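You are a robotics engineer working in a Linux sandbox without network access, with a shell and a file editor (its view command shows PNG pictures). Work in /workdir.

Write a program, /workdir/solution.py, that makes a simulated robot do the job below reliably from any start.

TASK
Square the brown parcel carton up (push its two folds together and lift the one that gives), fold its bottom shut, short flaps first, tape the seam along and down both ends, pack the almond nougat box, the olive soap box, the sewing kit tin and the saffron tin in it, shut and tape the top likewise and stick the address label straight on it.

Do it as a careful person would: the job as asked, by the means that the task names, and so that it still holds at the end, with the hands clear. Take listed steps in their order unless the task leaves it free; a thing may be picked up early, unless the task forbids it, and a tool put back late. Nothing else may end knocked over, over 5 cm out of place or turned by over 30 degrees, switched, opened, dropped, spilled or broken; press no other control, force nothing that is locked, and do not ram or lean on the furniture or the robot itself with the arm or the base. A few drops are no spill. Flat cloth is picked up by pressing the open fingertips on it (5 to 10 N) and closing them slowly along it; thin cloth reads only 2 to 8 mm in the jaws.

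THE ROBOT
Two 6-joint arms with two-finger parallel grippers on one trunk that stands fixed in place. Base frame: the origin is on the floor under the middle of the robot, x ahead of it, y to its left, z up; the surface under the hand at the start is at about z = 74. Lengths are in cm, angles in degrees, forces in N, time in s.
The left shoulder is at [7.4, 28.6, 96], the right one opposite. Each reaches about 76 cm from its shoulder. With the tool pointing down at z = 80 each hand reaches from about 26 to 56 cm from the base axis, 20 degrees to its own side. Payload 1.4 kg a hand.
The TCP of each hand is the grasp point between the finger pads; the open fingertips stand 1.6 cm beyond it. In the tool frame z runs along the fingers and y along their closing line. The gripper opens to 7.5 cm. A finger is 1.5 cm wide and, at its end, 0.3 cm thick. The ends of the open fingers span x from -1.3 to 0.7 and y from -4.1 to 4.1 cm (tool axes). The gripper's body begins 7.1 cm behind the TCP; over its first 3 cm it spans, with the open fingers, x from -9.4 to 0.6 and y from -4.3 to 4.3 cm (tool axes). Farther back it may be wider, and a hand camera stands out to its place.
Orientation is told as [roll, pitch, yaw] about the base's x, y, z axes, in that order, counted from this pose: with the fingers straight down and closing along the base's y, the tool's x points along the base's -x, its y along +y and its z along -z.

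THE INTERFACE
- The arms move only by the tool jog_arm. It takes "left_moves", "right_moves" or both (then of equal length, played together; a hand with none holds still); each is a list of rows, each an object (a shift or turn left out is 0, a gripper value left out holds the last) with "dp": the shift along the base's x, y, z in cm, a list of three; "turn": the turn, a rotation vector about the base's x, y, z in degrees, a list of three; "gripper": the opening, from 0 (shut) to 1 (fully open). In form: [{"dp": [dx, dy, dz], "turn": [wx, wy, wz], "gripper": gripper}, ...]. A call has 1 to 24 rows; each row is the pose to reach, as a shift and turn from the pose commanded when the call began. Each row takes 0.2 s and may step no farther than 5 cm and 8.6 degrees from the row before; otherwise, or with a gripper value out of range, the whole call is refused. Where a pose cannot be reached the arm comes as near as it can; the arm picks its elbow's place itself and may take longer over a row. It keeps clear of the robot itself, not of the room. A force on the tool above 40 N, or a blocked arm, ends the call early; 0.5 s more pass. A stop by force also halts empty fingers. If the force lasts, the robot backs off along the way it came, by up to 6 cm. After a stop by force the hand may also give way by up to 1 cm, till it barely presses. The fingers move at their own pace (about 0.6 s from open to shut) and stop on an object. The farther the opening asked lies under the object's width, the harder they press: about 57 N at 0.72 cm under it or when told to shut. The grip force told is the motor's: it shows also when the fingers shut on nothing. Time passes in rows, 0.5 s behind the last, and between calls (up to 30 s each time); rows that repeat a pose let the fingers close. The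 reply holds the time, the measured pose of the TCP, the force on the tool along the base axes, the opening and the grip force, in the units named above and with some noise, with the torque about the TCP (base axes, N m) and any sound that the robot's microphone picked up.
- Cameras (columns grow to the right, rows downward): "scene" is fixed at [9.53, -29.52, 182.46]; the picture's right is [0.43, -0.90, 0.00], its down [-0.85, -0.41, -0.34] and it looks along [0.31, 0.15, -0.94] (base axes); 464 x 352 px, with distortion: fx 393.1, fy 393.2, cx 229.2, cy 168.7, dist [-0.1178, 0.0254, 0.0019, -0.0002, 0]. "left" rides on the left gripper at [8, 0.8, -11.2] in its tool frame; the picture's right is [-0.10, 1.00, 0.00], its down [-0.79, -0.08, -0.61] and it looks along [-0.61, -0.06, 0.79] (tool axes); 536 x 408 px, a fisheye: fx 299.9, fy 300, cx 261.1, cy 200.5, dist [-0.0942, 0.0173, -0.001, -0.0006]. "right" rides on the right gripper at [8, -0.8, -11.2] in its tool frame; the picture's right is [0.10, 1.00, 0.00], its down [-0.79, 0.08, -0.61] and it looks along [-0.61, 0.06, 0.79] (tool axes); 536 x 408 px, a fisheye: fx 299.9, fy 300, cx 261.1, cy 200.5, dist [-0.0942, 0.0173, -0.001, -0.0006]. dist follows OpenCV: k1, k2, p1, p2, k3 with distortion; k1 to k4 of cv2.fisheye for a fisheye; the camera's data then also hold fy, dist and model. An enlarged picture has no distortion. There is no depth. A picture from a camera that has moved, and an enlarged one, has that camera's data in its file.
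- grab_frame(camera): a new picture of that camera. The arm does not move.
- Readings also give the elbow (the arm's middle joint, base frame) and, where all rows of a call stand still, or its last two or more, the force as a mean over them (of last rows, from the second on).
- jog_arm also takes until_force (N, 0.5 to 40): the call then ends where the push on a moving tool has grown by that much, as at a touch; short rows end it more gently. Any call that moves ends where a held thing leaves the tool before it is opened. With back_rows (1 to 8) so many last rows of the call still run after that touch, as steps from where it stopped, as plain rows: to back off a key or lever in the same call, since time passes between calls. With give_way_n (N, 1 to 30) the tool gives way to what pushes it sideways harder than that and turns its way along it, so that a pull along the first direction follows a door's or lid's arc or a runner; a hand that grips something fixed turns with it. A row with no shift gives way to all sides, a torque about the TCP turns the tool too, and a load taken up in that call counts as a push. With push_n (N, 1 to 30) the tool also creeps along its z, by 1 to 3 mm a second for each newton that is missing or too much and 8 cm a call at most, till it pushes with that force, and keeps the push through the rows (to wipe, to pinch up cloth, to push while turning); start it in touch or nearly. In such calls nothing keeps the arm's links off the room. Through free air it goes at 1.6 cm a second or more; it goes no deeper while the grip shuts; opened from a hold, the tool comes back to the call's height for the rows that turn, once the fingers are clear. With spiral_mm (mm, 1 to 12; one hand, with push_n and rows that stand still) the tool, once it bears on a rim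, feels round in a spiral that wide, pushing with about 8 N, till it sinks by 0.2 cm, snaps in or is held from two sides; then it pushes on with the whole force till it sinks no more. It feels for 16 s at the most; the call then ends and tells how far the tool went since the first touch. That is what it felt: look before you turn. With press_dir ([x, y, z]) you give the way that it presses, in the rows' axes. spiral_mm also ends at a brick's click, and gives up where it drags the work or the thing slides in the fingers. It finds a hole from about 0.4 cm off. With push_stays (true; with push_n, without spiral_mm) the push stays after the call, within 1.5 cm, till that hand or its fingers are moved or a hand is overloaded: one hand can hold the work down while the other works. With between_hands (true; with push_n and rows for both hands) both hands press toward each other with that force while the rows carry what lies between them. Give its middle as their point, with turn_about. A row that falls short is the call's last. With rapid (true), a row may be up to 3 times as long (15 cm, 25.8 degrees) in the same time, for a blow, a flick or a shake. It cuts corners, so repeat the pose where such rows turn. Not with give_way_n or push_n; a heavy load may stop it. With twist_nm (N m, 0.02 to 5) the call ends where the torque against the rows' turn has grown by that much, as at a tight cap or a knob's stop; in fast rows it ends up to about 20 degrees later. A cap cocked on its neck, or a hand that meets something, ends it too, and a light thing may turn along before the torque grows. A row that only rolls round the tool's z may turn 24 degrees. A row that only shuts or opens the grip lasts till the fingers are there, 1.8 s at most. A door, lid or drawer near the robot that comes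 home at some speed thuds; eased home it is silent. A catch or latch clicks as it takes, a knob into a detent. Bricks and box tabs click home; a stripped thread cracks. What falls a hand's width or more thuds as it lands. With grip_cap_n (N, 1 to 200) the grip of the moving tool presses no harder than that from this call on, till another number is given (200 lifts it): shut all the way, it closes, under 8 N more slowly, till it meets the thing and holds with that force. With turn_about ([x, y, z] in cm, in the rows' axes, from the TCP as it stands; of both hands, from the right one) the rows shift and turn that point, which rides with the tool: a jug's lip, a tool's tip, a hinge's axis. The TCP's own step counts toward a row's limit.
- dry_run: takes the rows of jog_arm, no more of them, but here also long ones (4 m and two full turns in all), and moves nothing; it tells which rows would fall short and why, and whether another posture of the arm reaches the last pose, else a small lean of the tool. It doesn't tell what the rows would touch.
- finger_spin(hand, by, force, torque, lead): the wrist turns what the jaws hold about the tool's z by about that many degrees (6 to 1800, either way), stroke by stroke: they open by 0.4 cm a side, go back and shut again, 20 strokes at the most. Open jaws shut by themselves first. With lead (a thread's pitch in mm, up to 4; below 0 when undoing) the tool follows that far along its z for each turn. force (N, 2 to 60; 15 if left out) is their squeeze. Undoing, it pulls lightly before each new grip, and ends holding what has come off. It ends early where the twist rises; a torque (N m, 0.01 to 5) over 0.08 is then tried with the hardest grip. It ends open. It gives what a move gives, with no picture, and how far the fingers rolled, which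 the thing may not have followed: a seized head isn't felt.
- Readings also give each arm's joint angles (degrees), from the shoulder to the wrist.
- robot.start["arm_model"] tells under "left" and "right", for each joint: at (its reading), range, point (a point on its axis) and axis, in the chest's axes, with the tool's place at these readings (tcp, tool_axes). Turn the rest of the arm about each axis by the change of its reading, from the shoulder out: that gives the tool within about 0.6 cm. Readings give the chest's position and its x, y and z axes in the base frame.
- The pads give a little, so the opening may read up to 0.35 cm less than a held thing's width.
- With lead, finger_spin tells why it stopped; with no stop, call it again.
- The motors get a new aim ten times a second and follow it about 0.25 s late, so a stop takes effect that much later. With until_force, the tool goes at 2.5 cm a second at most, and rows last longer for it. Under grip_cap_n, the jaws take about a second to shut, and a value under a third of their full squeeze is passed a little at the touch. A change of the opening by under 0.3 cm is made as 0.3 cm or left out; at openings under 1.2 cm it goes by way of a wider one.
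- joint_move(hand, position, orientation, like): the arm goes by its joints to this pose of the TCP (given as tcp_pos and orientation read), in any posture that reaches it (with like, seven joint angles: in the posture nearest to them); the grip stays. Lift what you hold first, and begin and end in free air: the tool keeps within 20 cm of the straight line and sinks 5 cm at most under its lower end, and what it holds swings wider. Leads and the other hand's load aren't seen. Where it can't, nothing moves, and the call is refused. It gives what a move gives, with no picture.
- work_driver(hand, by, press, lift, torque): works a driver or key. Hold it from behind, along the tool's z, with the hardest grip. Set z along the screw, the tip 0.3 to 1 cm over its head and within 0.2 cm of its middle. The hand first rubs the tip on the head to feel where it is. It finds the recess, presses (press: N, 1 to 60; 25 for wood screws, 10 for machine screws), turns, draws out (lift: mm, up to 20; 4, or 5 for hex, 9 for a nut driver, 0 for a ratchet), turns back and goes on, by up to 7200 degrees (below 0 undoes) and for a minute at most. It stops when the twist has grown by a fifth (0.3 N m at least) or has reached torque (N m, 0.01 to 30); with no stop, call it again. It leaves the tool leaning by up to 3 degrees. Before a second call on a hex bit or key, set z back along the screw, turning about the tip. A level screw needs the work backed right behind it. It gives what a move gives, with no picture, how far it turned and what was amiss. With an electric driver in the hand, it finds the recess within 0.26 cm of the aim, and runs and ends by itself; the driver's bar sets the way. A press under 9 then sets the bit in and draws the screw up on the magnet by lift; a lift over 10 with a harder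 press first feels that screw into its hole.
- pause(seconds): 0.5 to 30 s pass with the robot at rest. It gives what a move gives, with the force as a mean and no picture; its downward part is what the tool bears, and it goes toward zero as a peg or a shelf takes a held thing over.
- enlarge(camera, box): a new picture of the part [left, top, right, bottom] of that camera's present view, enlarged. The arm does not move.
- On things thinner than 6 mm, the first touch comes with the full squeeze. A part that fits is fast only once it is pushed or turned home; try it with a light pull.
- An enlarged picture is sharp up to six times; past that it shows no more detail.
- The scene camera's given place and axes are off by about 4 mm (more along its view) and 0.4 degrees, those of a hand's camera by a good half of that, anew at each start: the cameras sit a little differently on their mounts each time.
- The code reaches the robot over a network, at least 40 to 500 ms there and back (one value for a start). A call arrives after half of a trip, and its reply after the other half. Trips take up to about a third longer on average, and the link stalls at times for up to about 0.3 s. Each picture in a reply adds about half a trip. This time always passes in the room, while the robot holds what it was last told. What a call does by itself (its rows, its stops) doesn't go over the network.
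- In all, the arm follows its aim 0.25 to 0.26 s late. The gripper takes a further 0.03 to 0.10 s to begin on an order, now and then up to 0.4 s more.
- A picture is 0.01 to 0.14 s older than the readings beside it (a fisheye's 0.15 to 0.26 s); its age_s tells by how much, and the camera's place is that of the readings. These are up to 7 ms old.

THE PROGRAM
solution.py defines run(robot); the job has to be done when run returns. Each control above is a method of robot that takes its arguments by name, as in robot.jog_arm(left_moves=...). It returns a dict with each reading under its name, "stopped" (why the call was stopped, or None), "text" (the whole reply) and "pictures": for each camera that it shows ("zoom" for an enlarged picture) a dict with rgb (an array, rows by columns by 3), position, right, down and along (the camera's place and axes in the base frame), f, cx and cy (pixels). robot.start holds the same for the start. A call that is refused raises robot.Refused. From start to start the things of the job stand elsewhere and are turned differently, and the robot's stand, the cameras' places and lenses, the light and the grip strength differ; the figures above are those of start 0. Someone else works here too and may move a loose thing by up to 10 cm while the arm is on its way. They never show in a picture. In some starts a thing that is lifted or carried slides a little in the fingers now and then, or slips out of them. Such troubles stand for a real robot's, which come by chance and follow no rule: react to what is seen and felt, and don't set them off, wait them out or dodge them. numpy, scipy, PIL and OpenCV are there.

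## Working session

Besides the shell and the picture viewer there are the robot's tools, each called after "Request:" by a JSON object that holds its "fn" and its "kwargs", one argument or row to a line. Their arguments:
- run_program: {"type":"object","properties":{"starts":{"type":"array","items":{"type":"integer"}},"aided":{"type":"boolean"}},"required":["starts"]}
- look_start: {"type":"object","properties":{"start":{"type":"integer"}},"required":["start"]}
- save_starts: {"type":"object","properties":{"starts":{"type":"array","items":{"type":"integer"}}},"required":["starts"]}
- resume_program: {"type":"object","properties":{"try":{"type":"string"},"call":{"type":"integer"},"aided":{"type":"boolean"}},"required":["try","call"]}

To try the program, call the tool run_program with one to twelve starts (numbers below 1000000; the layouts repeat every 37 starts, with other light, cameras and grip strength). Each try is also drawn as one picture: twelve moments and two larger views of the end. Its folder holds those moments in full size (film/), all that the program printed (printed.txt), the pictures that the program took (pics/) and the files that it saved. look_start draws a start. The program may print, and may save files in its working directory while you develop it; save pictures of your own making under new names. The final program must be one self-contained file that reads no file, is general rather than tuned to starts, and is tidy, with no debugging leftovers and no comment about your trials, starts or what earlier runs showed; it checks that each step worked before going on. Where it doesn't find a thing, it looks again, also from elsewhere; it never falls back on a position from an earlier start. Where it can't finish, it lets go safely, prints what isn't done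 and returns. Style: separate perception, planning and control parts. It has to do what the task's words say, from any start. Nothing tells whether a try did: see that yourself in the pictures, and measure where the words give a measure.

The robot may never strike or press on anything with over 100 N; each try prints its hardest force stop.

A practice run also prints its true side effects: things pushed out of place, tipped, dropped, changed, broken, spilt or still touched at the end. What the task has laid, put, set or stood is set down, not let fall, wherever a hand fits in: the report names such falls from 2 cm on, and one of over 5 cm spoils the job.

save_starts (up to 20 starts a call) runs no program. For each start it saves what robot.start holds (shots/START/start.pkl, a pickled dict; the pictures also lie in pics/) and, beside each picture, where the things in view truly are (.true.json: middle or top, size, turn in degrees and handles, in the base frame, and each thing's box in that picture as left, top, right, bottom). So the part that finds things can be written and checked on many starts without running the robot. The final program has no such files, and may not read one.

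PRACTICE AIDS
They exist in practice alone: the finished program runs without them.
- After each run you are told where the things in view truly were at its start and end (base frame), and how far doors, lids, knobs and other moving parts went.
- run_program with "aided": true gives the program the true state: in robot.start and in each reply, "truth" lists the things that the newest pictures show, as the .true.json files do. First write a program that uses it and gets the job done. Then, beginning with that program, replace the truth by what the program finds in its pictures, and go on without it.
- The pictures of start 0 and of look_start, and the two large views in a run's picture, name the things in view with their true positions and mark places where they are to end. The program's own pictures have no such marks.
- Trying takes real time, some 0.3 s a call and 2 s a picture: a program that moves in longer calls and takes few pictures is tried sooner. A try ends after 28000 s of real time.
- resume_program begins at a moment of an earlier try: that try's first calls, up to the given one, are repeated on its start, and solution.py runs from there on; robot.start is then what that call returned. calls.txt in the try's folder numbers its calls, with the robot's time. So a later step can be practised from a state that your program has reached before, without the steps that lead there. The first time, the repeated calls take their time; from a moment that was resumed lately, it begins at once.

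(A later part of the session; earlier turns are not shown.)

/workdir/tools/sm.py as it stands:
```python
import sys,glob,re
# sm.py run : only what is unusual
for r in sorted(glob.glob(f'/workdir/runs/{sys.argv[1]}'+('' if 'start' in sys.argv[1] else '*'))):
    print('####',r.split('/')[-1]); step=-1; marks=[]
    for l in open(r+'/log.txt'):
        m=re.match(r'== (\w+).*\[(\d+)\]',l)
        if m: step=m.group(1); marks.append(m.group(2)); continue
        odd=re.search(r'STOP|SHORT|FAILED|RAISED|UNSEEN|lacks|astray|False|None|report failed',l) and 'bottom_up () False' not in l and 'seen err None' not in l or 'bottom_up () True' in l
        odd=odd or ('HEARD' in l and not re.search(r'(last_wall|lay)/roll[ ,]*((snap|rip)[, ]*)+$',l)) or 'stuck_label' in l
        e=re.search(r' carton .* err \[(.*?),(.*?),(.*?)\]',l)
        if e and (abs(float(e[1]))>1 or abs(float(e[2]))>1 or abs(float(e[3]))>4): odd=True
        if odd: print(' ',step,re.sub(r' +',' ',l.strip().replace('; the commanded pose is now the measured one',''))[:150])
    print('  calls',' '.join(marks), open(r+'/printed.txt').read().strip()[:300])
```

```bash
cd /workdir; cat prog/f_eyes.py; cat prog/b_things.py
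```

```text
# ======================================================================================
# Looking: which pictures are taken, and what the room's record learns from them
# ======================================================================================

# The hand that handles each thing, the middle of the part of the table where it is sought, and that part's reach
HAUNTS = {"gun": ("left", (50, 27), (18, 16)), "label": ("left", (48, 45), (18, 14)), "flat": ("right", (42, -8), (16, 22)),
          **dict.fromkeys(GOODS, ("right", (46, -35), (28, 28)))}


class Eyes:
    """Takes pictures and keeps the room's record in step with what they show."""

    def __init__(self, arms):
        self.arms, self.room = arms, arms.room
        self.greys, self.mounts = {}, dict.fromkeys(("scene", *HANDS), pose())
        self.scene = self.look("scene")

    def prepared(self, camera, name):
        if name in HANDS:
            camera.T = self.arms.at(name) @ inv(self.arms.reading(name)) @ camera.T @ self.mounts[name]
        else:
            camera.T = self.mounts[name] @ camera.T
        if name not in self.greys:
            self.greys[name] = grey_of(camera)
        camera.grey = self.greys[name]
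        camera.hide(TRUNK)
        for hand in HANDS:
            camera.hide(limbs(hand, self.arms.at(hand), self.arms.opening(hand))[:3 if hand == name else None])
        return camera

    def look(self, name):
        return self.prepared(self.arms.look(name), name)

    def zoom(self, points, spare):
        """An enlarged scene picture of these points and of so many pixels around them."""
        pixels, size = self.scene.project(points), vec(*self.scene.rgb.shape[1::-1])
        box = *np.clip(pixels.min(axis=0) - spare, 0, size - 40), *np.clip(pixels.max(axis=0) + spare, 40, size)
        return self.prepared(self.arms.enlarge("scene", box), "scene")

    def look_at(self, hand, target, distance, *view):
        self.arms.travel({hand: plan_viewing(self.room, hand, target, distance, *view)}, grip={hand: 7.5})
        return self.look(hand)

    def note(self, name, T):
        if T is not None:
            self.room.put(name, T)
        return T

    # The things on the table

    def haunt(self, name):
        _, middle, reach = HAUNTS[name]
        if name == "label" and "gun" in self.room.poses:
            middle, reach = self.room.poses["gun"][:2, 3] + (-2, 16), (14, 8)
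        return level(*middle, TABLE, 0), reach

    def find(self, name, camera=None):
        """Seek a thing with the scene camera and, failing that, with a hand's camera from several places."""
        hand, (near, reach) = HAUNTS[name][0], self.haunt(name)
        camera = camera or self.zoom(apply(near, rectangle(*2 * vec(*reach) + np.abs(LOOKS[name].parts).max())), 8)
        found = spot_thing(camera, name, near, reach)
        if found is not None:
            return self.note(name, found)
        for shift in ((0, 0), *CORNERS / 2):
            target = near[:3, 3] + (*np.multiply(shift, reach), 3)
            found = spot_thing(self.look_at(hand, target, 30), name, pose(target), (14, 14))
            if found is not None:
                return self.note(name, found)
        raise Failure(f"the {name} is nowhere to be seen")

    def bounds(self, camera):
        room = self.room
        beside = room.poses["gun"][1, 3] if "gun" in room.poses else 22
        room.near_edge, foot, end = find_bounds(camera, beside)
        room.things["leaflet"] = leaflet_blocks(foot, end)
        room.things["wall"] = [span((-40, beside + 25, 60), (120, 100, 170))]

    def survey(self):
        """Find the bounds of the workplace and all the things, from behind arms that hide as little as may be."""
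        arms, room = self.arms, self.room
        for name in ("gun", "label"):
            self.note(name, spot_thing(self.scene, name, *self.haunt(name)))
        self.bounds(self.scene)
        arms.rests = {hand: plan_rest(room, hand, self.scene.T[:3, 3]) for hand in HANDS}
        arms.park()
        self.find("flat")
        self.calibrate()
        whole = self.look("scene")
        self.find("gun")
        self.bounds(whole)
        self.find("label")
        self.goods(GOODS)

    def goods(self, names):
        """Find these goods, and whatever else stands among them."""
        near, reach = self.haunt(NOUGAT)
        camera = self.zoom(apply(near, rectangle(*2 * vec(*reach))), 8)
        for name in names:
            self.find(name, camera)
        known = [apply(T, LOOKS[name].parts) for name, T in self.room.poses.items() if name in (*GOODS, "flat") and name in self.room.things]
        self.room.things["clutter"] = find_clutter(camera, np.vstack(known))

    def calibrate(self):
        """Learn how the arms and the cameras are off, from many views of the flat carton while it lies still."""
        arms, room = self.arms, self.room
        for attempt in range(3):
            flat, views = self.flat(), []
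            for hand in HANDS:
                for T in plan_inspection(room, hand, arms.body(other(hand)).at(arms.at(other(hand)))):
                    with contextlib.suppress(Failure):
                        arms.travel({hand: T}, grip={hand: 0})
                    arms.wait(0.5)
                    camera = self.look(hand)
                    views.append((hand, arms.reading(hand), camera))
                arms.park()
            if np.less(apart(flat, self.flat()), (0.5, 1.5)).all():
                biases, mounts, flat, errors = calibrate_arms(views, flat)
                if len(errors) > 300 and np.median(errors) < 0.25:
                    break
        else:
            raise Failure("the cameras do not agree on where the flat carton lies")
        self.mounts = dict(mounts, scene=calibrate_scene(self.zoom(apply(flat, LOOKS["flat"].parts[0]), 20), flat))
        arms.allow_for(biases)
        room.put("flat", flat)

    def flat(self):
        near = self.room.poses["flat"]
        found = spot_thing(self.zoom(apply(near, LOOKS["flat"].parts[0]), 35), "flat", near, (14, 14), 0.5)
        if found is None:
            self.arms.park()
            return self.find("flat")
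        return self.note("flat", found)

    def flat_stays(self):
        """Whether what the arms leave in sight of the flat carton is still where it was."""
        near = self.room.poses["flat"]
        camera = self.zoom(apply(near, LOOKS["flat"].parts[0]), 35)
        seen, share, contrast = fit_thing(camera, "flat", seek_thing(camera, "flat", near, (14, 14), 0.5))
        if share < 0.2 or (contrast > 0.4 and np.less(apart(near, seen), (1.0, 3)).all()):
            return True
        self.arms.park()
        return np.less(apart(near, self.flat()), (1.0, 3)).all()

    def shows(self, name):
        """Whether the scene camera still shows a thing where it was."""
        near = self.room.poses[name]
        return spot_thing(self.zoom(apply(near, rectangle(24, 24)), 4), name, near, (4, 4)) is not None

    def close_look(self, hand, name):
        """The pose of a thing near where it was, as this hand's camera shows it; None if it does not."""
        part = "handle" if name == "gun" else name
        return self.note(name, spot_thing(self.look(hand), part, self.room.poses[name], (12, 12), 0.3, 0.15))

    # The carton

    def carton(self, *hands, loose=(), close=False):
        """Park the hands (both, if none is named) and find the carton, first from afar unless a close look is asked for.

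        The angles of loose flaps are taken as seen. Where the carton stands out poorly, two pictures have to agree."""
        self.arms.park(*hands)
        old, places = self.room.carton, []
        for attempt in range(2 * close, 4):
            camera = (self.zoom(outline(old)[:, :3], (14, 60)[attempt]) if attempt < 2 else
                      self.look_at("right", old.T[:3, 3], 38, (65, 45)[attempt - 2]))
            found, share, contrast = find_carton(camera, old, loose)
            agrees = any(np.less(apart(found.T, T), (1.0, 4)).all() for T in places)
            if share > 0.4 and contrast > (0.35 if agrees else 0.55):
                self.room.carton = Carton(found.place, {**old.upper, **{side: found.upper[side] for side in loose}}, old.lower, found.skew)
                self.arms.park(*hands)
                return camera
            places.append(found.T)
        raise Failure("the carton is not to be seen as it should be")

    def flaps_stay(self, sides, usual):
        """Whether these flaps stay folded in about as far as creased ones usually do. If not, a close look decides."""
        for close in (False, True):
            self.room.carton.upper.update(dict.fromkeys(sides, usual))
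            self.carton(loose=sides, close=close)
            upper = self.room.carton.upper
            upper.update({side: usual for side in sides if upper[side] > usual - 17})
            if all(upper[side] == usual for side in sides):
                return True
        return False

    def bottom_up(self, camera):
        """Whether the carton that was to be laid on its side still shows its tape on top."""
        standing = find_carton(camera, Carton((*self.room.carton.place[:3], 90), 90))[0]
        if np.sum(tape_on(camera, standing.T @ level(0, 0, TOP + CARD, 90), 20, 10) > 0.1) > 4:
            self.room.carton = Carton(standing.place, 90)
            return True
        return False

    def seam_covered(self, close):
        """Whether most of the seam is in sight, and tape on all of that."""
        camera = self.carton(close=close)
        seam = tape_on(camera, self.room.carton.T @ level(0, 0, TOP, 90), LONG - 2, 18)
        return len(seam) > 12 and np.all(seam > np.maximum(0.6 * ndimage.median_filter(seam, 7, mode="mirror"), 0.05))

    def taped(self):
        """Whether tape lies all along the seam and down both ends."""
        if not self.seam_covered(False) and not self.seam_covered(True):
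            return False
        carton = self.room.carton
        walls = {hand: carton.flap_frame(hand, 0) @ pose((CARD / 2, 0, -2.1), rot(EY, 90)) for hand in HANDS}
        self.arms.travel({hand: plan_viewing(self.room, hand, wall[:3, 3], 24, 40, yaw_of(-wall[:3, 2])) for hand, wall in walls.items()},
                         grip=dict.fromkeys(HANDS, 7.5))
        return all(np.all(tape_on(self.look(hand), wall, 2.6, 1) > 0.02) for hand, wall in walls.items())

    def packed(self, name):
        """Whether the right hand's camera shows this good in the carton."""
        plan = Plan(self.look("right"), self.room.carton.T, (SHORT / 2, LONG / 2), 0.2)
        return np.sum(plan.evidence(**LOOKS[name].colours) > 0.6) * plan.cell ** 2 > 2

    def astray(self, name):
        """Whether the scene camera shows this good on the table."""
        self.arms.park()
        near, reach = level(44, -15, TABLE, 0), (30, 48)
        camera = self.zoom(apply(near, rectangle(*2 * vec(*reach))), 4)
        camera.hide([corner_balls(*block) for thing in ("gun", *GOODS) for block in self.room.things.get(thing, ())])
        found = spot_thing(camera, name, near, reach)
        if found is None or (np.abs(apply(inv(self.room.carton.T), found[:3, 3])[:2]) < (SHORT / 2, LONG / 2)).all():
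            return False
        self.room.put(name, found)
        return True

    # Things in the left hand

    def gun_grip(self, grip, swing):
        """How the gun hangs in the fingers, if it may have slid in this grip and swung by about so many degrees."""
        tool = self.arms.at("left")
        gun, _, contrast = find_gun(self.look("left"), tool, grip, vec(1.5, 0.1, 0.1 + swing / 30, 1, swing, 1))
        seen = inv(gun) @ tool
        return pose((seen[0, 3], *grip[1:3, 3]), rot(EY, rotvec(seen[:3, :3])[1])) if contrast > 0.25 else grip

    def gun_hangs(self, grip):
        """Whether the left hand's camera or the scene camera shows the gun hanging in this grip."""
        contrast = find_gun(self.look("left"), self.arms.at("left"), grip, vec(0.5, 0.1, 0.1, 1, 2, 1))[2]
        return contrast > 0.52 or self.sight_roller(grip, 5) is not None

    def sight_roller(self, grip, swing, height=None):
        """Where the scene camera sees the gun's roller; None if the gun is not well in sight."""
        tool = self.arms.at("left")
        camera = self.zoom(apply(tool @ inv(grip), HELD_GUN.reshape(-1, 3)), 22)
        gun, share, contrast = find_gun(camera, tool, grip, vec(0.3, 0.5, 0.4, 1.5, swing, 2), height)
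        return apply(gun, ROLLER) if share > 0.25 and contrast > 0.25 else None

    def held_label(self, near):
        """The motion from this level pose to the label's in the hand; None if it is not in sight."""
        motion, share, contrast = find_held_label(self.zoom(apply(near, rectangle(22, 22, -3)), 6), near)
        if share < 0.75:
            motion, share, contrast = find_held_label(self.look_at("right", near[:3, 3] - 3 * EZ, 30), near)
        return motion if share > 0.5 and contrast > 0.45 else None

    def stuck_label(self, place):
        """The label's pose on the parcel, near this one; None if no camera shows it there."""
        for attempt in range(2):
            camera = self.look_at("right", place[:3, 3], 28) if attempt else self.zoom(outline(self.room.carton)[:, :3], 14)
            seen, share, contrast = fit_thing(camera, "stuck", place)
            if share > 0.5 and contrast > 0.45 and apart(place, seen)[0] < 3.5:
                return seen
        return None


# ======================================================================================
# The things of the job. A block is a (frame, half sizes) pair, a ball (x, y, z, radius)
# ======================================================================================

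def block(T, size):
    return T, np.asarray(size, float) / 2


def span(low, high):
    return block(pose((vec(*low) + vec(*high)) / 2), vec(*high) - vec(*low))


def placed(T, balls):
    return np.column_stack([apply(T, balls[:, :3]), balls[:, 3]])


def corner_balls(T, half):
    return placed(T, np.array(list(itertools.product(*zip(-half, half), [0]))))


def level(x, y, z, yaw):
    return pose((x, y, z), rot(EZ, yaw))


LONG, SHORT, WALL, FLAP, CARD, FLAT = 24.35, 17.35, 10.1, 8.5, 0.35, 41.2
TOP, END = WALL / 2 + CARD, (LONG + CARD) / 2
SIDES = {"left": (EY, LONG), "right": (-EY, LONG), "far": (EX, SHORT), "near": (-EX, SHORT)}


class Carton:
    """The squared carton. Its frame lies amid the walls, y along the long ones, z along the tube.

    place is (x, y, yaw, tilt): at tilt 0 it lies with its +z end to the robot, at 90 it stands.
    upper and lower hold how far the flaps at its +z and -z ends are folded in (90: shut),
    skew by how much the tube falls short of square."""

    def __init__(self, place, upper=0.0, lower=0.0, skew=0.0):
        self.place, self.lower, self.skew = vec(*place), lower, skew
        self.upper = dict(upper) if isinstance(upper, dict) else dict.fromkeys(SIDES, upper)
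        x, y, self.yaw, tilt = self.place
        height = (SHORT + CARD) / 2 * cosd(tilt) + (TOP if lower else WALL / 2 + FLAP) * sind(tilt)
        self.T = pose((x, y, TABLE + height), rot(EZ, self.yaw) @ rot(EY, tilt - 90))

    def moved(self, place):
        return Carton(place, self.upper, self.lower, self.skew)

    def folded(self, **angles):
        return Carton(self.place, {**self.upper, **angles}, self.lower, self.skew)

    def shut(self):
        return Carton(self.place, 90, self.lower)

    def outward(self, side):
        return self.T[:3, :3] @ SIDES[side][0]

    def flap_frame(self, side, angle, end=1):
        """Frame on a flap's crease: z along the flap, x out of its outer face."""
        out, across = SIDES[side]
        x, z = out * cosd(angle) + end * EZ * sind(angle), end * EZ * cosd(angle) - out * sind(angle)
        axes, shear = np.column_stack([x, np.cross(z, x), z]), rot(EZ, -self.skew)
        if side in ("near", "far"):
            return self.T @ pose(shear @ out * across / 2 + end * EZ * TOP, axes)
        return self.T @ pose(out * across / 2 + end * EZ * WALL / 2, shear @ axes)

    def blocks(self, without=()):
        found = []
        for side, (out, across) in SIDES.items():
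            width = LONG + SHORT - across
            found.append(block(self.flap_frame(side, 0) @ pose((0, 0, -WALL / 2)), (CARD, width, WALL)))
            flaps = [self.flap_frame(side, self.lower, -1)] + [self.flap_frame(side, self.upper[side])] * (side not in without)
            found += [block(frame @ pose((0, 0, FLAP / 2)), (CARD, width, FLAP)) for frame in flaps]
        return found


# The tape gun's frame has x from the handle to the roller and z along the roller.
ROLLER, ROLLER_RADIUS, ROLL, HANDLE = vec(14.1, -5.1, 0), 1.25, vec(3.7, 0.9, 0), vec(-9.0, -1.7, 0)
GUN_WEIGHT, GUN_MIDDLE, GUN_HEIGHT, HANDLE_WIDTH = 4.0, vec(2, 0, 0), 5.8, 2.2
GUN_BODY = np.array([(x, -1.7, 0, 1.6) for x in (-11, -8, -5)] + [(-14.2, -1.7, 0, 2.2), (9.5, -4, 0, 2.9)]
                    + [(3.7 + 3.4 * cosd(a), 0.9 + 3.4 * sind(a), z, 2.0) for a in range(0, 360, 45) for z in (-0.9, 0.9)])


def gun_blocks(gun):
    return [block(gun @ pose(middle), size) for middle, size in
            ((HANDLE, (13, 3, 3)), (ROLL, (11, 11, GUN_HEIGHT)), ((12, -3.5, 0), (7, 6, GUN_HEIGHT)))]


# A good's frame lies in its middle, y along its length.
NOUGAT, SOAP, SEWING, SAFFRON = "almond nougat box", "olive soap box", "sewing kit tin", "saffron tin"
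GOODS = {NOUGAT: (5.0, 12.5, 2.6), SOAP: (5.4, 8.5, 3.4), SEWING: (5.6, 9.2, 2.4), SAFFRON: (4.6, 6.6, 2.4)}

# The label's frame lies in its middle, x along its length away from the end that overhangs the feeder.
LABEL, FEEDER_HEIGHT = vec(11.4, 7.6), 7.5


def feeder_blocks(label):
    return [block(label @ pose((2.7, 0, -FEEDER_HEIGHT / 2 - 0.1)), (11.8, 12, FEEDER_HEIGHT))]


LEAFLET_LEAN = 32.0


def leaflet_blocks(foot, end):
    """The leaflets that lean back behind the work, from the left end of their foot on to the right."""
    return [block(pose((foot, end - 50, TABLE), rot(EY, LEAFLET_LEAN)) @ pose((5, 0, 15.5)), (10, 100, 31.5))]


TRUNK_FRONT = 17.0


class Room:
    """What is known to stand around: lists of blocks by name, the poses of loose things, and the carton."""

    def __init__(self):
        self.things = {"table": [span((17, -120, 60), (120, 80, TABLE))],
                       "trunk": [span((-20, -52, 60), (TRUNK_FRONT, 52, 86)), span((-20, -5, 60), (0.7, 5, 170))],
                       "wall": [span((-40, 42, 60), (120, 90, 170))]}
        self.poses, self.carton, self.near_edge, self.gun_home = {}, None, 17.0, None

    def put(self, name, T):
        self.poses[name] = T
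        self.things[name] = ([block(T, GOODS[name])] if name in GOODS else gun_blocks(T) if name == "gun" else
                             feeder_blocks(T) if name == "label" else [block(T, (WALL + 2 * FLAP, FLAT, 2))])

    def take(self, name):
        self.things.pop(name, None)
        return self.poses[name]

    def blocks(self, without=()):
        found = [b for name, blocks in self.things.items() if name not in without for b in blocks]
        if self.carton is not None and "carton" not in without:
            found += self.carton.blocks(without)
        return found
```

```bash
cd /workdir; cat prog/d_strokes.py
```

```text
def around(room, carton, without=(), balls=None):
    """Obstacles with the carton at another place or folded otherwise."""
    return Obstacles(room.blocks(("carton", *without)) + carton.blocks(without), balls)


def tool_options(yaw=0.0, lean=10.0, side=0.0):
    """Tool orientations as (cost, rotation); the nearer to the one named, the cheaper."""
    return [(abs(dy) / 120 + abs(dl) / 80 + abs(ds) / 80, down(yaw + dy, lean + dl, side + ds))
            for dy in (0, -15, 15, -30, 30, -50, 50, -75, 75) for dl in (0, -15, 15, 30, 45)
            for ds in (0, -10, 10, -25, 25, -45, 45) if abs(side + ds) <= 65 and lean + dl <= 80]


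CAMERA_PLACE = vec(8, 0, -11.2)


def viewing(target, distance, bearing, pitch, pan=0.0):
    """TCP pose whose camera sees the target, past the fingertips, from this distance, bearing and pitch."""
    along = heading(bearing) * cosd(pitch) - EZ * sind(pitch)
    R = down(bearing + pan, 72 - pitch)
    return pose(np.asarray(target, float) - distance * along - R @ CAMERA_PLACE, R)


def plan_viewing(room, hand, target, distance, pitch=65, bearing=None):
    """A pose for looking at the target that the arm can take, from as near this pitch and bearing as may be."""
    obstacles = Obstacles(room.blocks())
    bearing = yaw_of(target - ARM_FOOT[hand]) if bearing is None else bearing
    options = [(abs(turn) / 60 + abs(steeper) / 30 + abs(pan) / 50, (bearing + turn, pitch + steeper, pan))
               for turn in (0, -15, 15, -30, 30, -45, 45) for steeper in (0, -10, 10, -20, -30) for pan in (0, -20, 20, -40, 40)]
    return viewing(target, distance, *best_of(Body(hand, 7.5), options, lambda view: [(viewing(target, distance, *view), obstacles)], 2.5)[0])


def plan_inspection(room, hand, balls, count=7):
    """Poses in postures as unlike as may be, in the order of a short tour, from which a hand's camera sees the flat carton."""
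    target, body = room.poses["flat"][:3, 3], Body(hand)
    obstacles = Obstacles(room.blocks() + [span((20, -90, 60), (120, 90, TABLE + 4))], balls)
    postures = []
    for turn, pitch, distance, roll in itertools.product(range(-90, 91, 15), (42, 55, 70, 84), (27, 34, 43), range(-120, 121, 20)):
        T = viewing(target, distance, yaw_of(target - ARM_FOOT[hand]) + turn, pitch)
        q, spare = joints_for(hand, turn_about(target, target - apply(T, CAMERA_PLACE), roll) @ T)
        if spare > 5 and -40 < q[0] < 95 and abs(q[4] - 90) < 70 and body.room(q, obstacles) > 5:
            postures.append(q)
    if len(postures) < count:
        raise Failure("the flat carton lies out of the arms' reach")
    places, chosen, tour = np.multiply(postures, (2, 2, 2, 1, 1, 0.7)), [0], [joints_for(hand, rest_pose(hand))[0]]
    while len(chosen) < count:
        chosen.append(np.argmax(cdist(places, places[chosen]).min(axis=1)))
    while chosen:
        chosen.sort(key=lambda k: np.abs(postures[k] - tour[-1]).max())
        tour.append(postures[chosen.pop(0)])
    return [arm_frames(hand, q)[-1] for q in tour[1:]]


# --------------------------------------------------------------------------------------
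# Squaring the flat carton up
# --------------------------------------------------------------------------------------

def opened(left, angle):
    """The right fold of a carton that lies with its left fold here and is opened by this angle."""
    return left + vec(0, -24 - 17 * cosd(angle), 17 * sind(angle) + 0.5)


def reaching(hand, point, yaw=0.0, side=0.0, least=6.0):
    """Fingers as nearly down as the arm allows with its fingertips at this point."""
    leans = least + np.arange(0, 54, 2.0)
    spares = [min(reach(hand, tip_at(point, down(yaw, lean, side))), 9.0) for lean in leans]
    return down(yaw, leans[np.argmax(spares)], side)


def squeezing(left, right, force, yaw=0.0, leans=(0, 0), down_forces=(2, 0)):
    """Commands that push the folds at these points together. A corner of the left fingertip leads, level with the fold's hinge."""
    way, commands = unit(right - left), {}
    for hand, fold, lean, bearing, (least, twist) in zip(HANDS, (left, right), leans, down_forces, ((10, 12), (6, 0))):
        point = fold + 0.4 * MIRROR[hand] * way
        T = tip_at(point, reaching(hand, point, yaw, MIRROR[hand] * lean, least) @ rot(EZ, twist))
        commands[hand] = pressing(hand, T, -MIRROR[hand] * force * way - bearing * EZ, point)
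    return commands


def beside_folds(flat, offset, z):
    """Poses with the fingertips just outside the flat carton's folds, off their middles by offset."""
    left = apply(flat, (offset, FLAT / 2 + 1.3, z))
    return squeezing(left, left - (FLAT + 2.6) * flat[:3, 1], 0, yaw_of(flat[:3, 0]), down_forces=(0, 0))


def plan_fold_hold(room, flat):
    """How far off the middle of the folds the fingers find most room."""
    obstacles = Obstacles(room.blocks(("table", "flat")))
    return max((0, -1.5, 1.5, -3, 3), key=lambda offset: -abs(offset) / 6 + min(1.0, *(
        margin(Body(hand), [(T, obstacles)]) for hand, T in beside_folds(flat, offset, 0).items())))


def unfolding(left, angle, force):
    """Commands that follow the carton as it opens; the right hand ends by pressing its corner over."""
    right = opened(left, angle)
    way = unit(right - left)
    behind = left + 0.4 * EY + np.interp(angle, (35, 50), (0, 1.3)) * EZ
    R = reaching("right", right, 0, np.interp(angle, (28, 50, 100, 150), (-8, 3, -35, -35)), 8 + min(angle, 100) / 10)
    return {"left": pressing("left", tip_at(behind, reaching("left", behind, 0, -np.interp(angle, (40, 100), (35, 48)))),
                             force * way - np.interp(angle, (30, 40), (1.5, 0)) * EZ, behind),
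            "right": pressing("right", pose(right - R @ vec(-0.3, 0.6, 0), R),
                              -force * way - np.interp(angle, (80, 100), (0, 3)) * EZ, right)}


def squaring_places(room):
    """Where the left fold lies while the carton is popped open, and while it is pressed over."""
    obstacles = Obstacles(room.blocks(("table", "flat")))

    def rating(x, y, outline):
        section = np.vstack([np.linspace(a, b, 6) for a, b in zip(outline, outline[1:])])
        balls = np.array([(x + dx, y + dy, TABLE + z, 0) for dy, z in section for dx in np.linspace(-13.5, 13.5, 7)])
        return min(obstacles.gap(balls), 2.5) - max(room.near_edge + 6 - x, 0)

    xs, ys = np.arange(34.0, 50), np.arange(-12.0, 24)
    over, popping = [(12, 12), (0, 0), (-24, 0), (-34, 12)], [(9, 5), (4, 0), (0, 0), (-24, 0), (-42, 6)]
    x, end = max(itertools.product(xs, ys), key=lambda p: rating(*p, over) - abs(p[0] - 43) / 8 - abs(p[1] - 12) / 15)
    start = max(ys[ys < end + 9], key=lambda y: rating(x, y, popping) - abs(y - 18) / 15)
    return vec(x, start, TABLE), vec(x, end, TABLE)


# --------------------------------------------------------------------------------------
# Moving the carton
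# --------------------------------------------------------------------------------------

def glide(carton, place, count):
    """The carton on its way to another place, always just on the table."""
    return [carton.moved(between) for between in np.linspace(carton.place, place, count)]


def flap_hold(carton, slant, along, flip, tip=0.0, off=0.0):
    """TCP pose at the far upper flap; the hand may slant along the flap and tip outward from it."""
    R = rot(EY, tip) @ tool_axes(-cosd(slant) * EZ - sind(slant) * EY, flip * EX)
    return carton.flap_frame("far", 0) @ pose((0, along, FLAP - 2.3 - max(tip, 0) / 30 + off), R)


def plan_carry(room, cartons):
    """The hand that holds the far flap, and its poses before, at and after these placings of the carton."""
    obstacles = [around(room, carton) for carton in cartons]
    tilts = [carton.place[3] for carton in cartons]

    def poses(grip, first, last):
        tips = [max(first + tilts[0] - tilt, 0) + last * max(tilt / 30 - 2, 0) for tilt in tilts]
        return ([flap_hold(cartons[0], *grip, tips[0], 6.5)] + [flap_hold(c, *grip, tip) for c, tip in zip(cartons, tips)]
                + [flap_hold(cartons[-1], *grip, last, 6.0)])

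    options = [(abs(slant) / 150 + abs(along) / 12 + first / 150 - last / 40, ((slant, along, flip), first, last))
               for slant in range(-60, 61, 10) for along in (0, 3, -3) for flip in (1, -1)
               for first in ((12, 24, 36) if tilts[0] < 45 else (0,)) for last in (0, -12)]
    choice, _ = best_of(Body("right", 6.0), options,
                        lambda choice: list(zip(poses(*choice), [obstacles[0], *obstacles, obstacles[-1]])), 1.4)
    return poses(*choice)


def end_hold(hand, R, middle, yaw, force, out=0.0):
    """Command that sets the shut fingertips on an end wall. The hand turns half as far as the carton."""
    inward = MIRROR[hand] * heading(yaw + 90)
    point = middle - inward * (LONG / 2 + 0.1 + out)
    return pressing(hand, touching(point, rot(EZ, yaw / 2) @ R, inward), force * inward + 0.04 * force * EZ, point)


def plan_end_holds(room, stations):
    """A function for both hands' commands that hold the carton by its ends at these (middle, carton) stations."""
    obstacles = [around(room, carton) for _, carton in stations]
    axes = {hand: best_of(Body(hand, tips=False), tool_options(0, 10, MIRROR[hand] * 55), lambda R: [
        (end_hold(hand, R, middle, carton.yaw, 0, out), each)
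        for (middle, carton), each in zip(stations, obstacles) for out in (0, 3)], 1.2)[0] for hand in HANDS}
    return lambda *station: {hand: end_hold(hand, axes[hand], *station) for hand in HANDS}


def outline(carton):
    """Balls along the edges of the carton's walls and flaps."""
    return np.vstack([placed(T, np.array([(0, a * half[1], b * half[2], 0) for a in np.linspace(-1, 1, 7) for b in (-1, 1)]))
                      for T, half in carton.blocks()])


def free_place(room, carton, room_wanted):
    """The place near this carton's that leaves it this much room on the table."""
    obstacles, balls = Obstacles(room.blocks(("table", "carton"))), outline(carton)

    def rating(shift):
        overhang = max(room.near_edge + 9 - carton.place[0] - shift[0], 0)
        return min(obstacles.gap(balls + vec(*shift, 0, 0)), room_wanted) - overhang - np.hypot(*shift) / 5

    return carton.place + vec(*max(itertools.product(range(-6, 7), repeat=2), key=rating), 0, 0)


# --------------------------------------------------------------------------------------
# Folding flaps
# --------------------------------------------------------------------------------------

def crease_force(side, angle, rest=-5.0):
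    """The force near a flap's tip that bends it to this angle, if left alone it stands at rest."""
    torque = np.interp(angle, (12, 90), (2.1, 2.45)) * (LONG + SHORT - SIDES[side][1])
    return torque * np.clip((angle - rest) / (17 if rest < 10 else 28), 0, 1) / np.interp(angle, (50, 100), (7.2, 6.3))


def pointing(carton, side, turn, skew, lean):
    """Tool orientation at a flap: turned about the fingers, skewed along the crease and leaning inward."""
    inward = -carton.outward(side)
    return rot(np.cross(inward, EZ), lean) @ rot(inward, skew) @ down(yaw_of(inward) + turn)


def creasing(carton, hand, side, style, angle, force=0.0, low=False):
    """Command to press on a flap at this angle, near its tip or low. The style is an early and a late pointing."""
    early, late = np.reshape(style, (2, 3))
    turn, skew, lean = early + np.interp(angle, (15, 85), (0, 1)) * (late - early)
    lean -= np.interp(angle, (90, 150), (0, max(lean - 12, 0)))
    frame = carton.flap_frame(side, angle)
    point = apply(frame, (CARD / 2, 0, 4.0 if low else np.interp(angle, (50, 100), (7.2, 6.3))))
    T = touching(point, pointing(carton, side, turn, skew, lean), -frame[:3, 0])
    return pressing(hand, T, -force * frame[:3, 0] + 0.3 * (0 < angle < 80) * frame[:3, 2], point)


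def plan_creasing(room, sides, first, last):
    """A style for each hand with which the two fold their flaps from one angle to the other."""
    carton = room.carton
    stations = [(first, False), (max(first, 5), first < 10), (15, False)] + [(a, False) for a in np.linspace(50, last, 4)]
    blocks = [room.blocks(sides.values() if angle > 0 else ()) for angle, _ in stations]

    def cost(hand, style):
        flank = apply(inv(carton.flap_frame(sides[hand], 5)) @ creasing(carton, hand, sides[hand], 2 * style, 5, 0, True),
                      finger_balls(0, False)[:, :3])
        rubs = np.maximum(0.3 - flank[flank[:, 2] < FLAP + 1, 0], 0).max(initial=0)
        return abs(style[0]) / 200 + abs(style[1]) / 90 + (45 - style[2]) / 120 + 2 * rubs

    styles = list(itertools.product(range(-100, 101, 20), (0, -12, 12, -25, 25, -40, 40), (45, 35, 22)))
    options, plans = {hand: [(cost(hand, style), style) for style in styles] for hand in HANDS}, []
    for order in (HANDS, HANDS[::-1]):
        beyond = -2.5 * SIDES[sides[order[0]]][0]
        parting = placed(carton.T, np.array([(*beyond + along * np.cross(beyond, EZ) + (TOP + up) * EZ, 0)
                                             for along in range(-3, 4) for up in range(6, 21, 2)]))
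        chosen, least, balls = {}, 99.0, [parting] * len(stations)
        for hand in order:
            def poses(style, share):
                return [creasing(carton, hand, sides[hand], style, angle, share * crease_force(sides[hand], angle), low)
                        for angle, low in stations]

            def stroke(style, part):
                return list(zip(poses(style, 0.25), obstacles))[part] + list(zip(poses(style, 1), fellows))[part]

            body, obstacles = Body(hand, tips=False), [Obstacles(each) for each in blocks]
            fellows = [Obstacles(room.things["table"], each) for each in balls]
            early = best_of(body, options[hand], lambda style: stroke(2 * style, slice(3)))[0]
            lates = [(abs(turn) / 250 + abs(turn - early[0]) / 300 + abs(skew) / 90 + abs(35 - lean) / 150, early + (turn, skew, lean))
                     for turn in range(early[0] - 60, early[0] + 61, 20) for skew in (0, -12, 12, -25, 25) for lean in (45, 35, 15, 0)]
            chosen[hand], spare = best_of(body, lates, lambda style: stroke(style, slice(3, None)))
            least, balls = min(least, spare + (hand == order[0])), [body.at(T) for T in poses(chosen[hand], 1)]
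        plans.append((least, chosen))
    return max(plans, key=lambda plan: plan[0])[1]


def twisting(carton, hand, side, grip, angle, torque=0.0, off=0.0):
    """Command to pinch a flap and turn it in. The grip is (slant, along, lever, flip)."""
    slant, along, lever, flip = grip
    frame = carton.flap_frame(side, angle)
    out, on, up = frame[:3, :3].T
    T = pose(apply(frame, (0, along, lever)), tool_axes(sind(slant) * on - cosd(slant) * up, flip * out)) @ pose((0, 0, -off))
    return exerting(hand, T, [(torque * out, frame[:3, 3]), (-torque * out, frame[:3, 3] + up), (-torque / 20 * EZ, frame[:3, 3])])


def plan_twisting(room, hand, side, last, balls):
    """The grip on a flap that keeps the hand clear of the room and of the other arm."""
< truncated lines 264-271 >
...mbda grip: [
        (twisting(room.carton, hand, side, grip, angle, off=off), obstacles) for angle, off, obstacles in stations], 1.7)[0]


def holding(carton, force=0.0):
    """Command for the left hand to keep the left short flap under the long ones: upright, so that they pass beside it."""
    frame = carton.flap_frame("left", 100)
    commands = [pushing("left", apply(frame, (CARD / 2, 0, 6)), pointing(carton, "left", 0, 0, lean), -frame[:3, 0], force)
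                for lean in (10, 5, 0, -5)]
    return max(commands, key=lambda T: min(reach("left", T), 5))


# --------------------------------------------------------------------------------------
# Taping. The tape runs along the carton's -y: up the first wall, over the top, down the last wall
# --------------------------------------------------------------------------------------

UPRIGHT_GRIP = pose((-9.6, -1.3, 0.2), rot(EY, -6))
SWING_HOLD = -10.5  # held here, the handle's end clears the gripper as the gun swings


def at_handle(point, yaw, lean=0.0, force=0.0):
    """Command for the left hand at the gun's handle, leaning at least this far and bearing this force."""
    return pressing("left", pose(point, reaching("left", point - EZ, yaw, 0, lean)), force * EZ)


def at_gun(gun, along, lean, up=0.0):
    return at_handle(apply(gun, (along, HANDLE[1], up)), yaw_of(gun[:3, 0]), lean)


def plan_gun_hold(room, along):
    """Poses above and at the handle of the lying gun, this far along it."""
    obstacles = Obstacles(room.blocks(("gun", "table")))

    def poses(lean):
        return [at_gun(room.poses["gun"], along, lean, up) for up in (7, 0)]

    options = [(lean / 25, lean) for lean in (0, 8, 16)]
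    return poses(best_of(Body("left", 5.5), options, lambda lean: [(T, obstacles) for T in poses(lean)], 1.0)[0])


# Stations of the roller: (along, drop below the top, face, the gun's tilt, force, distance off the surface)
FIRST_WALL, ON_TOP, LAST_WALL = -90, 0, 90
OVER_FIRST, ABOVE_FIRST = (-END - 1, 0, ON_TOP, -5, 0, 7), (-END, -3, FIRST_WALL, -40, 0, 2.5)
BEFORE_FIRST, ON_FIRST = (-END, 5.5, FIRST_WALL, -41, 0, 2.5), (-END, 5.5, FIRST_WALL, -44, 5)
UP_FIRST_WALL = [(-END, 0.5, FIRST_WALL, -43, 5), (-END, -1, FIRST_WALL, -42, 4.5), (-END, -2.8, FIRST_WALL, -38, 3)]
ONTO_TOP, MIDWAY = (1.8 - END, 0, ON_TOP, -33), (-3, 0, ON_TOP, -22, 6)
SECOND_HALF = [(3, 0, ON_TOP, 5, 6), (9, 0, ON_TOP, 36, 6), (END + 0.1, 0, ON_TOP, 44, 5)]
OFF_TOP = [(END + 0.6, 0, ON_TOP, 44, 0, 0.5), (END, -1.5, LAST_WALL, 41, 0, 2)]
BEFORE_LAST, WITHDRAWN = (END, 3.2, LAST_WALL, 41, 0, 2), (-8, 0, ON_TOP, -8, 0, 7)
DOWN_LAST_WALL = [(END, 3.2, LAST_WALL, 47, 0, 0.3)] + [(END, drop, LAST_WALL, 47, 5) for drop in (3.2, 0.9, 5.5)]
CUT = [(END, 5, LAST_WALL, 26, 4), (END, 4, LAST_WALL, 28, 0, 2.5), (END, -9, LAST_WALL, 15, 0, 2.5)]
FIRST_LEG = [OVER_FIRST, BEFORE_FIRST, ON_FIRST, UP_FIRST_WALL[-1], (*ONTO_TOP, 6), MIDWAY]
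LAST_LEG = [MIDWAY, *SECOND_HALF, OFF_TOP[-1], BEFORE_LAST, *DOWN_LAST_WALL[::3], CUT[-1]]


def seam_station(carton, along, drop, face, tilt, force=0.0, off=0.0):
    """Gun pose with the roller on the seam's line, and the force with which it presses there."""
    ahead = -carton.T[:3, 1]
    normal = cosd(face) * EZ + sind(face) * ahead
    centre = apply(carton.T, (0, -along, TOP - drop)) + (ROLLER_RADIUS + off) * normal
    x, y = -cosd(tilt) * EZ - sind(tilt) * ahead, -cosd(tilt) * ahead + sind(tilt) * EZ
    return pose(centre, np.column_stack([x, y, np.cross(x, y)])) @ pose(-ROLLER), -force * normal


def rolling(carton, grip, *station):
    """Command for the left hand, which holds the gun with this grip, to press the roller on at a station."""
    gun, push = seam_station(carton, *station)
    return exerting("left", gun @ grip, [(GUN_WEIGHT * EZ, apply(gun, GUN_MIDDLE)), (push, apply(gun, ROLLER))])


def seam_hold(carton, along, style, force=0.0, off=0.0):
    """Command for the open right hand to press both long flaps down."""
    turn, lean = style
    R = rot(carton.T[:3, 0], lean) @ down(carton.yaw + 90 + turn)
    return pushing("right", apply(carton.T, (0, -along, TOP + off)), R, -EZ, force)


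def edge_hold(carton, along, R, force=0.0, off=0.0):
    """Command for the shut right hand to hold the carton down beside the tape."""
    return pushing("right", apply(carton.T, (SHORT / 2 - 2, -along, TOP + off)), R, -EZ, force)


# Edge holds (along, orientation) with the hand so flat that the right elbow stays out of the gun's way
FLAT_HOLDS = [(along, down(35, lean, 65)) for along, lean in ((0, 25), (7, 35), (-4, 25), (7, 25), (3, 25))]


def gun_arm(grip):
    return Body("left", HANDLE_WIDTH, placed(inv(grip), GUN_BODY), tips=False)


def gun_sweep(carton, grip, stations):
    """Balls of the left arm and the gun at these stations, and of the arm as it is commanded there."""
    gun, bare = gun_arm(grip), Body("left", HANDLE_WIDTH)
    return np.vstack([gun.at(seam_station(carton, *station)[0] @ grip) for station in stations]
                     + [bare.at(rolling(carton, grip, *station)) for station in stations])


def plan_taping(room, carton, grip):
    """How the right hand holds the shut carton for the first and for the last leg of the tape."""
    first, last = (Obstacles(room.blocks(("carton",)), gun_sweep(carton, grip, leg)) for leg in (FIRST_LEG, LAST_LEG))
    options = [(abs(along - 3) / 8 + abs(lean - 30) / 80 + abs(turn) / 400, (along, (turn, lean)))
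               for along in (1, 3, 5, 7) for lean in (0, 15, 30, 45) for turn in (0, 180)]
    seam = best_of(Body("right", 7.5), options, lambda hold: [
        (seam_hold(carton, *hold, force, off), first) for force, off in ((0, 8), (0, 0), (12, 0))])[0]
    options = [(cost + abs(along) / 12, (along, R)) for along in (0, -4, 4, 7) for cost, R in tool_options(20, 20, 45)]
    edge = best_of(Body("right"), options + [(0.5, hold) for hold in FLAT_HOLDS], lambda hold: [
        (edge_hold(carton, *hold, force, off), last) for force, off in ((0, 3), (0, 0), (12, 0))], 2.0)[0]
    return seam, edge


def plan_last_wall(room, carton, grip):
    """Stations to leave the top, to line up and to press, with the gun more upright if the wrist is short of room."""
    spare = margin(gun_arm(grip), [(seam_station(carton, *DOWN_LAST_WALL[-1])[0] @ grip, Obstacles(room.things["trunk"]))])
    ease = np.clip(0.4 - spare, 0, 1)
    leaving = [(*station[:5], station[5] * (1 - ease / 2)) for station in (*OFF_TOP, BEFORE_LAST)]
    return leaving[:-1], leaving[-1], [(*station[:3], station[3] - 4 * ease, *station[4:]) for station in DOWN_LAST_WALL]


class Workplace:
    """Rates places at which the carton, with its lower flaps as given, could be folded and taped."""

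    def __init__(self, room, lower):
        carton = Carton((0, 0, 0, 90), 55, lower)
        self.edges, self.faces, self.lower = outline(carton), Obstacles(carton.blocks()), lower
        self.edges[:, 2] = np.maximum(self.edges[:, 2], TABLE + 3)
        self.standing = Obstacles(room.blocks(("table", "carton", "flat")))
        self.fetching = Body("left", 5.5).at(at_gun(room.poses["gun"], SWING_HOLD, 5))[:-len(ELBOW_GUARD)]
        self.taping, self.arm = Obstacles(room.blocks(("carton", "flat", "gun"))), gun_arm(UPRIGHT_GRIP)

    def spares(self, place):
        """The room (cm) that is left in each of several respects."""
        ends = (BEFORE_FIRST, ON_FIRST, ABOVE_FIRST, OFF_TOP[-1], BEFORE_LAST, DOWN_LAST_WALL[-1], CUT[-1])
        motion = level(*place[:2], 0, place[2])
        yield min(self.standing.gap(placed(motion, self.edges)), self.faces.gap(placed(inv(motion), self.fetching))) - 0.5
        carton = Carton(place, 90, self.lower)
        for station in ends:
            yield margin(self.arm, [(seam_station(carton, *station)[0] @ UPRIGHT_GRIP, self.taping)]) - 0.5
            yield reach("left", rolling(carton, UPRIGHT_GRIP, *station)) / 3
        if self.lower:
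            yield 1 + min(reach("right", T) for T in stowing(carton, *SLOTS[SEWING])) / 4
        sweep, holding = gun_sweep(carton, UPRIGHT_GRIP, LAST_LEG[2:-1]), (edge_hold(carton, *hold) for hold in FLAT_HOLDS)
        yield max(min(arms_gap(sweep, Body("right").at(T)) - 0.6, reach("right", T) / 4 - 0.5) for T in holding)


def work_spot(room, lower):
    """Where the carton, with its lower flaps as given, has most room to be folded and taped."""
    spares = Workplace(room, lower).spares

    def cost(place):
        x, y, yaw, _ = place
        overhang = max(room.near_edge + 13 - x, 0)
        return overhang / 3 + abs(x - 42) / 8 + max(x - 44, 0) / 8 + abs(y - 2) / 20 + abs(yaw + 46) / 40

    score, best = -99.0, None
    for place in sorted(itertools.product(range(37, 50), range(-10, 13), range(-61, -30, 3), [90]), key=cost):
        rating = 1.5 - cost(place)
        if rating <= score:
            break
        for spare in spares(place):
            rating = min(rating, min(spare, 3 * spare) - cost(place))
            if rating <= score:
                break
        if rating > score:
            score, best = rating, vec(*place)
    return best


def plan_gun_shift(room):
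    """A short shift of the gun toward the feeder, if that gives the carton room which it lacks; else None."""
    gun = room.poses["gun"]
    shift = np.clip(Obstacles(room.things["label"]).gap(placed(gun, GUN_BODY)) - 1.5, 0, 2.5) * EY

    def spare():
        return min(min(Workplace(room, lower).spares(work_spot(room, lower))) for lower in (0, 90))

    before = spare()
    if before > 0.9:
        return None
    room.put("gun", shifted(gun, shift))
    after = spare()
    room.put("gun", gun)
    return shift if after > before + 0.25 else None


# --------------------------------------------------------------------------------------
# Packing: two stacks, which leave the right short flap room to be folded well over
# --------------------------------------------------------------------------------------

# Where the hand lets go in the carton (across, along, above the floor, lean), and how far off its middle it may hold the good
SLOTS = {NOUGAT: (-4.0, 1.7, 0, 16), SOAP: (3.8, 1.7, 0, 16), SEWING: (-3.8, 1.9, 2.6, 15), SAFFRON: (3.7, 1.7, 3.4, 15)}
HOLDS = {NOUGAT: (0, -1, -2, -3), SOAP: (0, 1, -1, -2), SEWING: (0, -1, -2), SAFFRON: (0, -1)}


def good_grip(good, size, along, lean, turn=0.0, tilt=0.0):
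    """TCP pose at a good, off its middle by along; the hand may be turned against it and tilted sideways."""
    frame = good @ pose((0, 0, 2.0 - size[2] / 2), rot(EZ, 180 * (abs(turn) > 90))) @ pose((0, along, 0))
    return frame @ pose(R=rot(EZ, wrap(turn, 180)) @ rot(EY, tilt) @ down(90, lean))


def stowing(carton, across, along, height, lean):
    """TCP poses above, on the way to and at a slot. The hand enters amid the flaps, tilted away from the wall."""
    amid = 0.17 * lean - 0.9
    return [carton.T @ pose((x, y, z + 3.35 - WALL / 2), rot(EY, -14 * np.sign(across)) @ down(90, tipped))
            for x, y, z, tipped in ((0.4 * across, 2, 20.5, 28), (0.4 * across, amid, 12, lean),
                                    (0.7 * across, amid, 6 + height / 2, lean), (across, along, 3.5 + height * 0.7, lean),
                                    (across, along, height, lean))]


def plan_fetching(room, name):
    """Poses above and at a good with a grip that suits its slot."""
    size, good, obstacles = GOODS[name], room.poses[name], Obstacles(room.blocks((name, "table")))
    options = [(rank / 8 + abs(more) / 40 + abs(tilt) / 25 + abs(wrap(turn, 180)) / 40, (along, SLOTS[name][3] + more, turn, tilt))
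               for rank, along in enumerate(HOLDS[name]) for more in (0, 10, -10, -18, 20, 30)
               for turn in (0, 180, 25, -25, 155, -155) for tilt in (0, -12, 12)]

    def fetching(choice):
        return [shifted(good_grip(good, size, *choice), up * EZ) for up in (6.5, 0)]

    return fetching(best_of(Body("right", 7.5), options, lambda choice: [(T, obstacles) for T in fetching(choice)], 1.0)[0])


# --------------------------------------------------------------------------------------
# Labelling
# --------------------------------------------------------------------------------------

def label_grip(label, turn, flip, pitch, twist=0.0):
    """TCP pose with the jaws above and below the label's free end, from its right side by turn."""
    R = rot(EY, pitch) @ rot(EX, -twist) @ tool_axes(heading(turn), flip * EZ)
    return label @ tip_at((1.5 - LABEL[0] / 2, -1.5 * sind(turn), 0), R)


def label_place(carton, side):
    """Where the label is to lie: on a long flap, along the seam."""
    return carton.T @ pose((side * (SHORT - LABEL[1] - 1.6) / 2, 0, TOP + CARD), rot(EZ, -90))


def laying(place, turn, flip, pitch, twist, height):
    """TCP pose with the label's far end at its place and the pinched end this high."""
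    length = LABEL[0] - 1.5
    ahead = length - math.sqrt(length ** 2 - min(height, 7) ** 2)
    return label_grip(place @ pose((ahead, 0, height)), turn, flip, pitch, twist)


def plan_labelling(room):
    """A grip (turn, flip) on the label, the hand's tilt at the feeder, and the flap and the tilt for laying it."""
    label, body, obstacles, plans = room.poses["label"], Body("left", 4.5), Obstacles(room.blocks()), []
    for grip in itertools.product((0, 20, 35, 50, 65), (1, -1)):
        options = [(pitch / 45 + abs(twist) / 30, (pitch, twist)) for pitch in (0, 10, 20, 30, 40) for twist in (0, 10, 20)]
        tilt, first = best_of(body, options, lambda tilt: [
            (shifted(label_grip(label, *grip, *tilt), up * EZ - back * label[:3, 0]), obstacles) for up, back in ((0.5, 2), (0.5, 4), (11, 0))], 1.0)
        options = [(abs(pitch - 30) / 60 + abs(twist) / 20 + side / 10, (side, pitch, twist))
                   for side in (-1, 1) for pitch in (20, 30, 40, 50) for twist in (0, 10)]
        lay, last = best_of(Body("left", 1.0, tips=False), options, lambda lay: [
            (laying(label_place(room.carton, lay[0]), *grip, *lay[1:], height), obstacles) for height in (9, 1.2)], 0.8)
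        plans.append((min(first, 1.0) + 3 * min(last, 0.2) - tilt[0] / 45 - tilt[1] / 30 - grip[0] / 200, grip, tilt, lay))
    return max(plans)[1:]


def smoothing(place, R, x, y, force=0.0, off=0.0):
    """Command for the shut right hand to press on the label at this point of it. The flap gives under the push."""
    return pushing("right", apply(place, (x, y, off - force / 11)), R, -EZ, force)


def plan_smoothing(room, place, balls):
    """The right hand's orientation for pressing the label on while the left hand still holds its end."""
    beside, alone = Obstacles(room.blocks(), balls), Obstacles(room.blocks())
    return best_of(Body("right", tips=False), tool_options(20, 15, 25), lambda R: [
        (smoothing(place, R, 9, 0, 0, 6), beside), (smoothing(place, R, 3.5, 0), beside),
        (smoothing(place, R, -4.5, 3), alone), (smoothing(place, R, -4.5, -3), alone)], 1.0)[0]
```

```bash
cd /workdir; python3 tools/sm.py 148_start34 2>&1 | tail -40; ls runs/148_start34 | head; cat tools/tr.py | head -40
```

```text
#### 148_start34
  3 [214] seam_covered close=False True
  5 HEARD 249 pack/travel thud
  5 STOP 249 pack/travel stopped in row 24 (right hand): the held thing left the tool
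  5 [253] astray ('almond nougat box',) False
  6 [258] close_look soap UNSEEN
  10 [423] seam_covered close=False False
  10 [428] seam_covered close=True False
  10 [428] taped () False
  10 [487] seam_covered close=False False
  10 [492] seam_covered close=True False
  10 [492] taped () False
  10 [551] seam_covered close=False True
  11 [590] stuck_label [3.5, -0.1, 5.8] -3 true [3.9, -0.3, 5.1] -3 tilt 0
  calls 1 61 78 155 221 242 256 272 286 298 365 558 590 
calls.txt
film
film.png
log.txt
pics
printed.txt
snaps.pkl
solution.py
trace.pkl
views.pkl
exec(open('/tmp/lib.py').read())
# tr.py run first last [hands] [c]
run=sorted(glob.glob(f'/workdir/runs/{sys.argv[1]}'+('' if 'start' in sys.argv[1] else '*')))[-1]; TR=pickle.load(open(run+'/trace.pkl','rb'))
hs=[h for h in HANDS if h[0] in (sys.argv[4] if len(sys.argv)>4 else 'lr')]
for e in TR:
    if int(sys.argv[2])<=e['n']<=int(sys.argv[3]):
        C=np.eye(4)
        if len(sys.argv)>5: C=shifted(inv(Carton(*e['room']['carton']).T),-5.05*EZ)
        s=f"[{e['n']}] t{e['t']:.0f} {e['phase'].split('/')[-1][:10]}"
        for h in hs:
            T,A=C@e['at'][h],C@e['aim'][h]; f=lambda v:','.join(f'{x:.1f}' for x in v); g=lambda v:','.join(f'{x:.0f}' for x in v)
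            s+=f" | {h[0]} tip {f(apply(T,(-.3,0,1.6)))} cmd {f(apply(A,(-.3,0,1.6)))} z({f(T[:3,2])}) F {g(C[:3,:3]@e['F'][h])} o{e['opening'][h]}"
        print(s)
```

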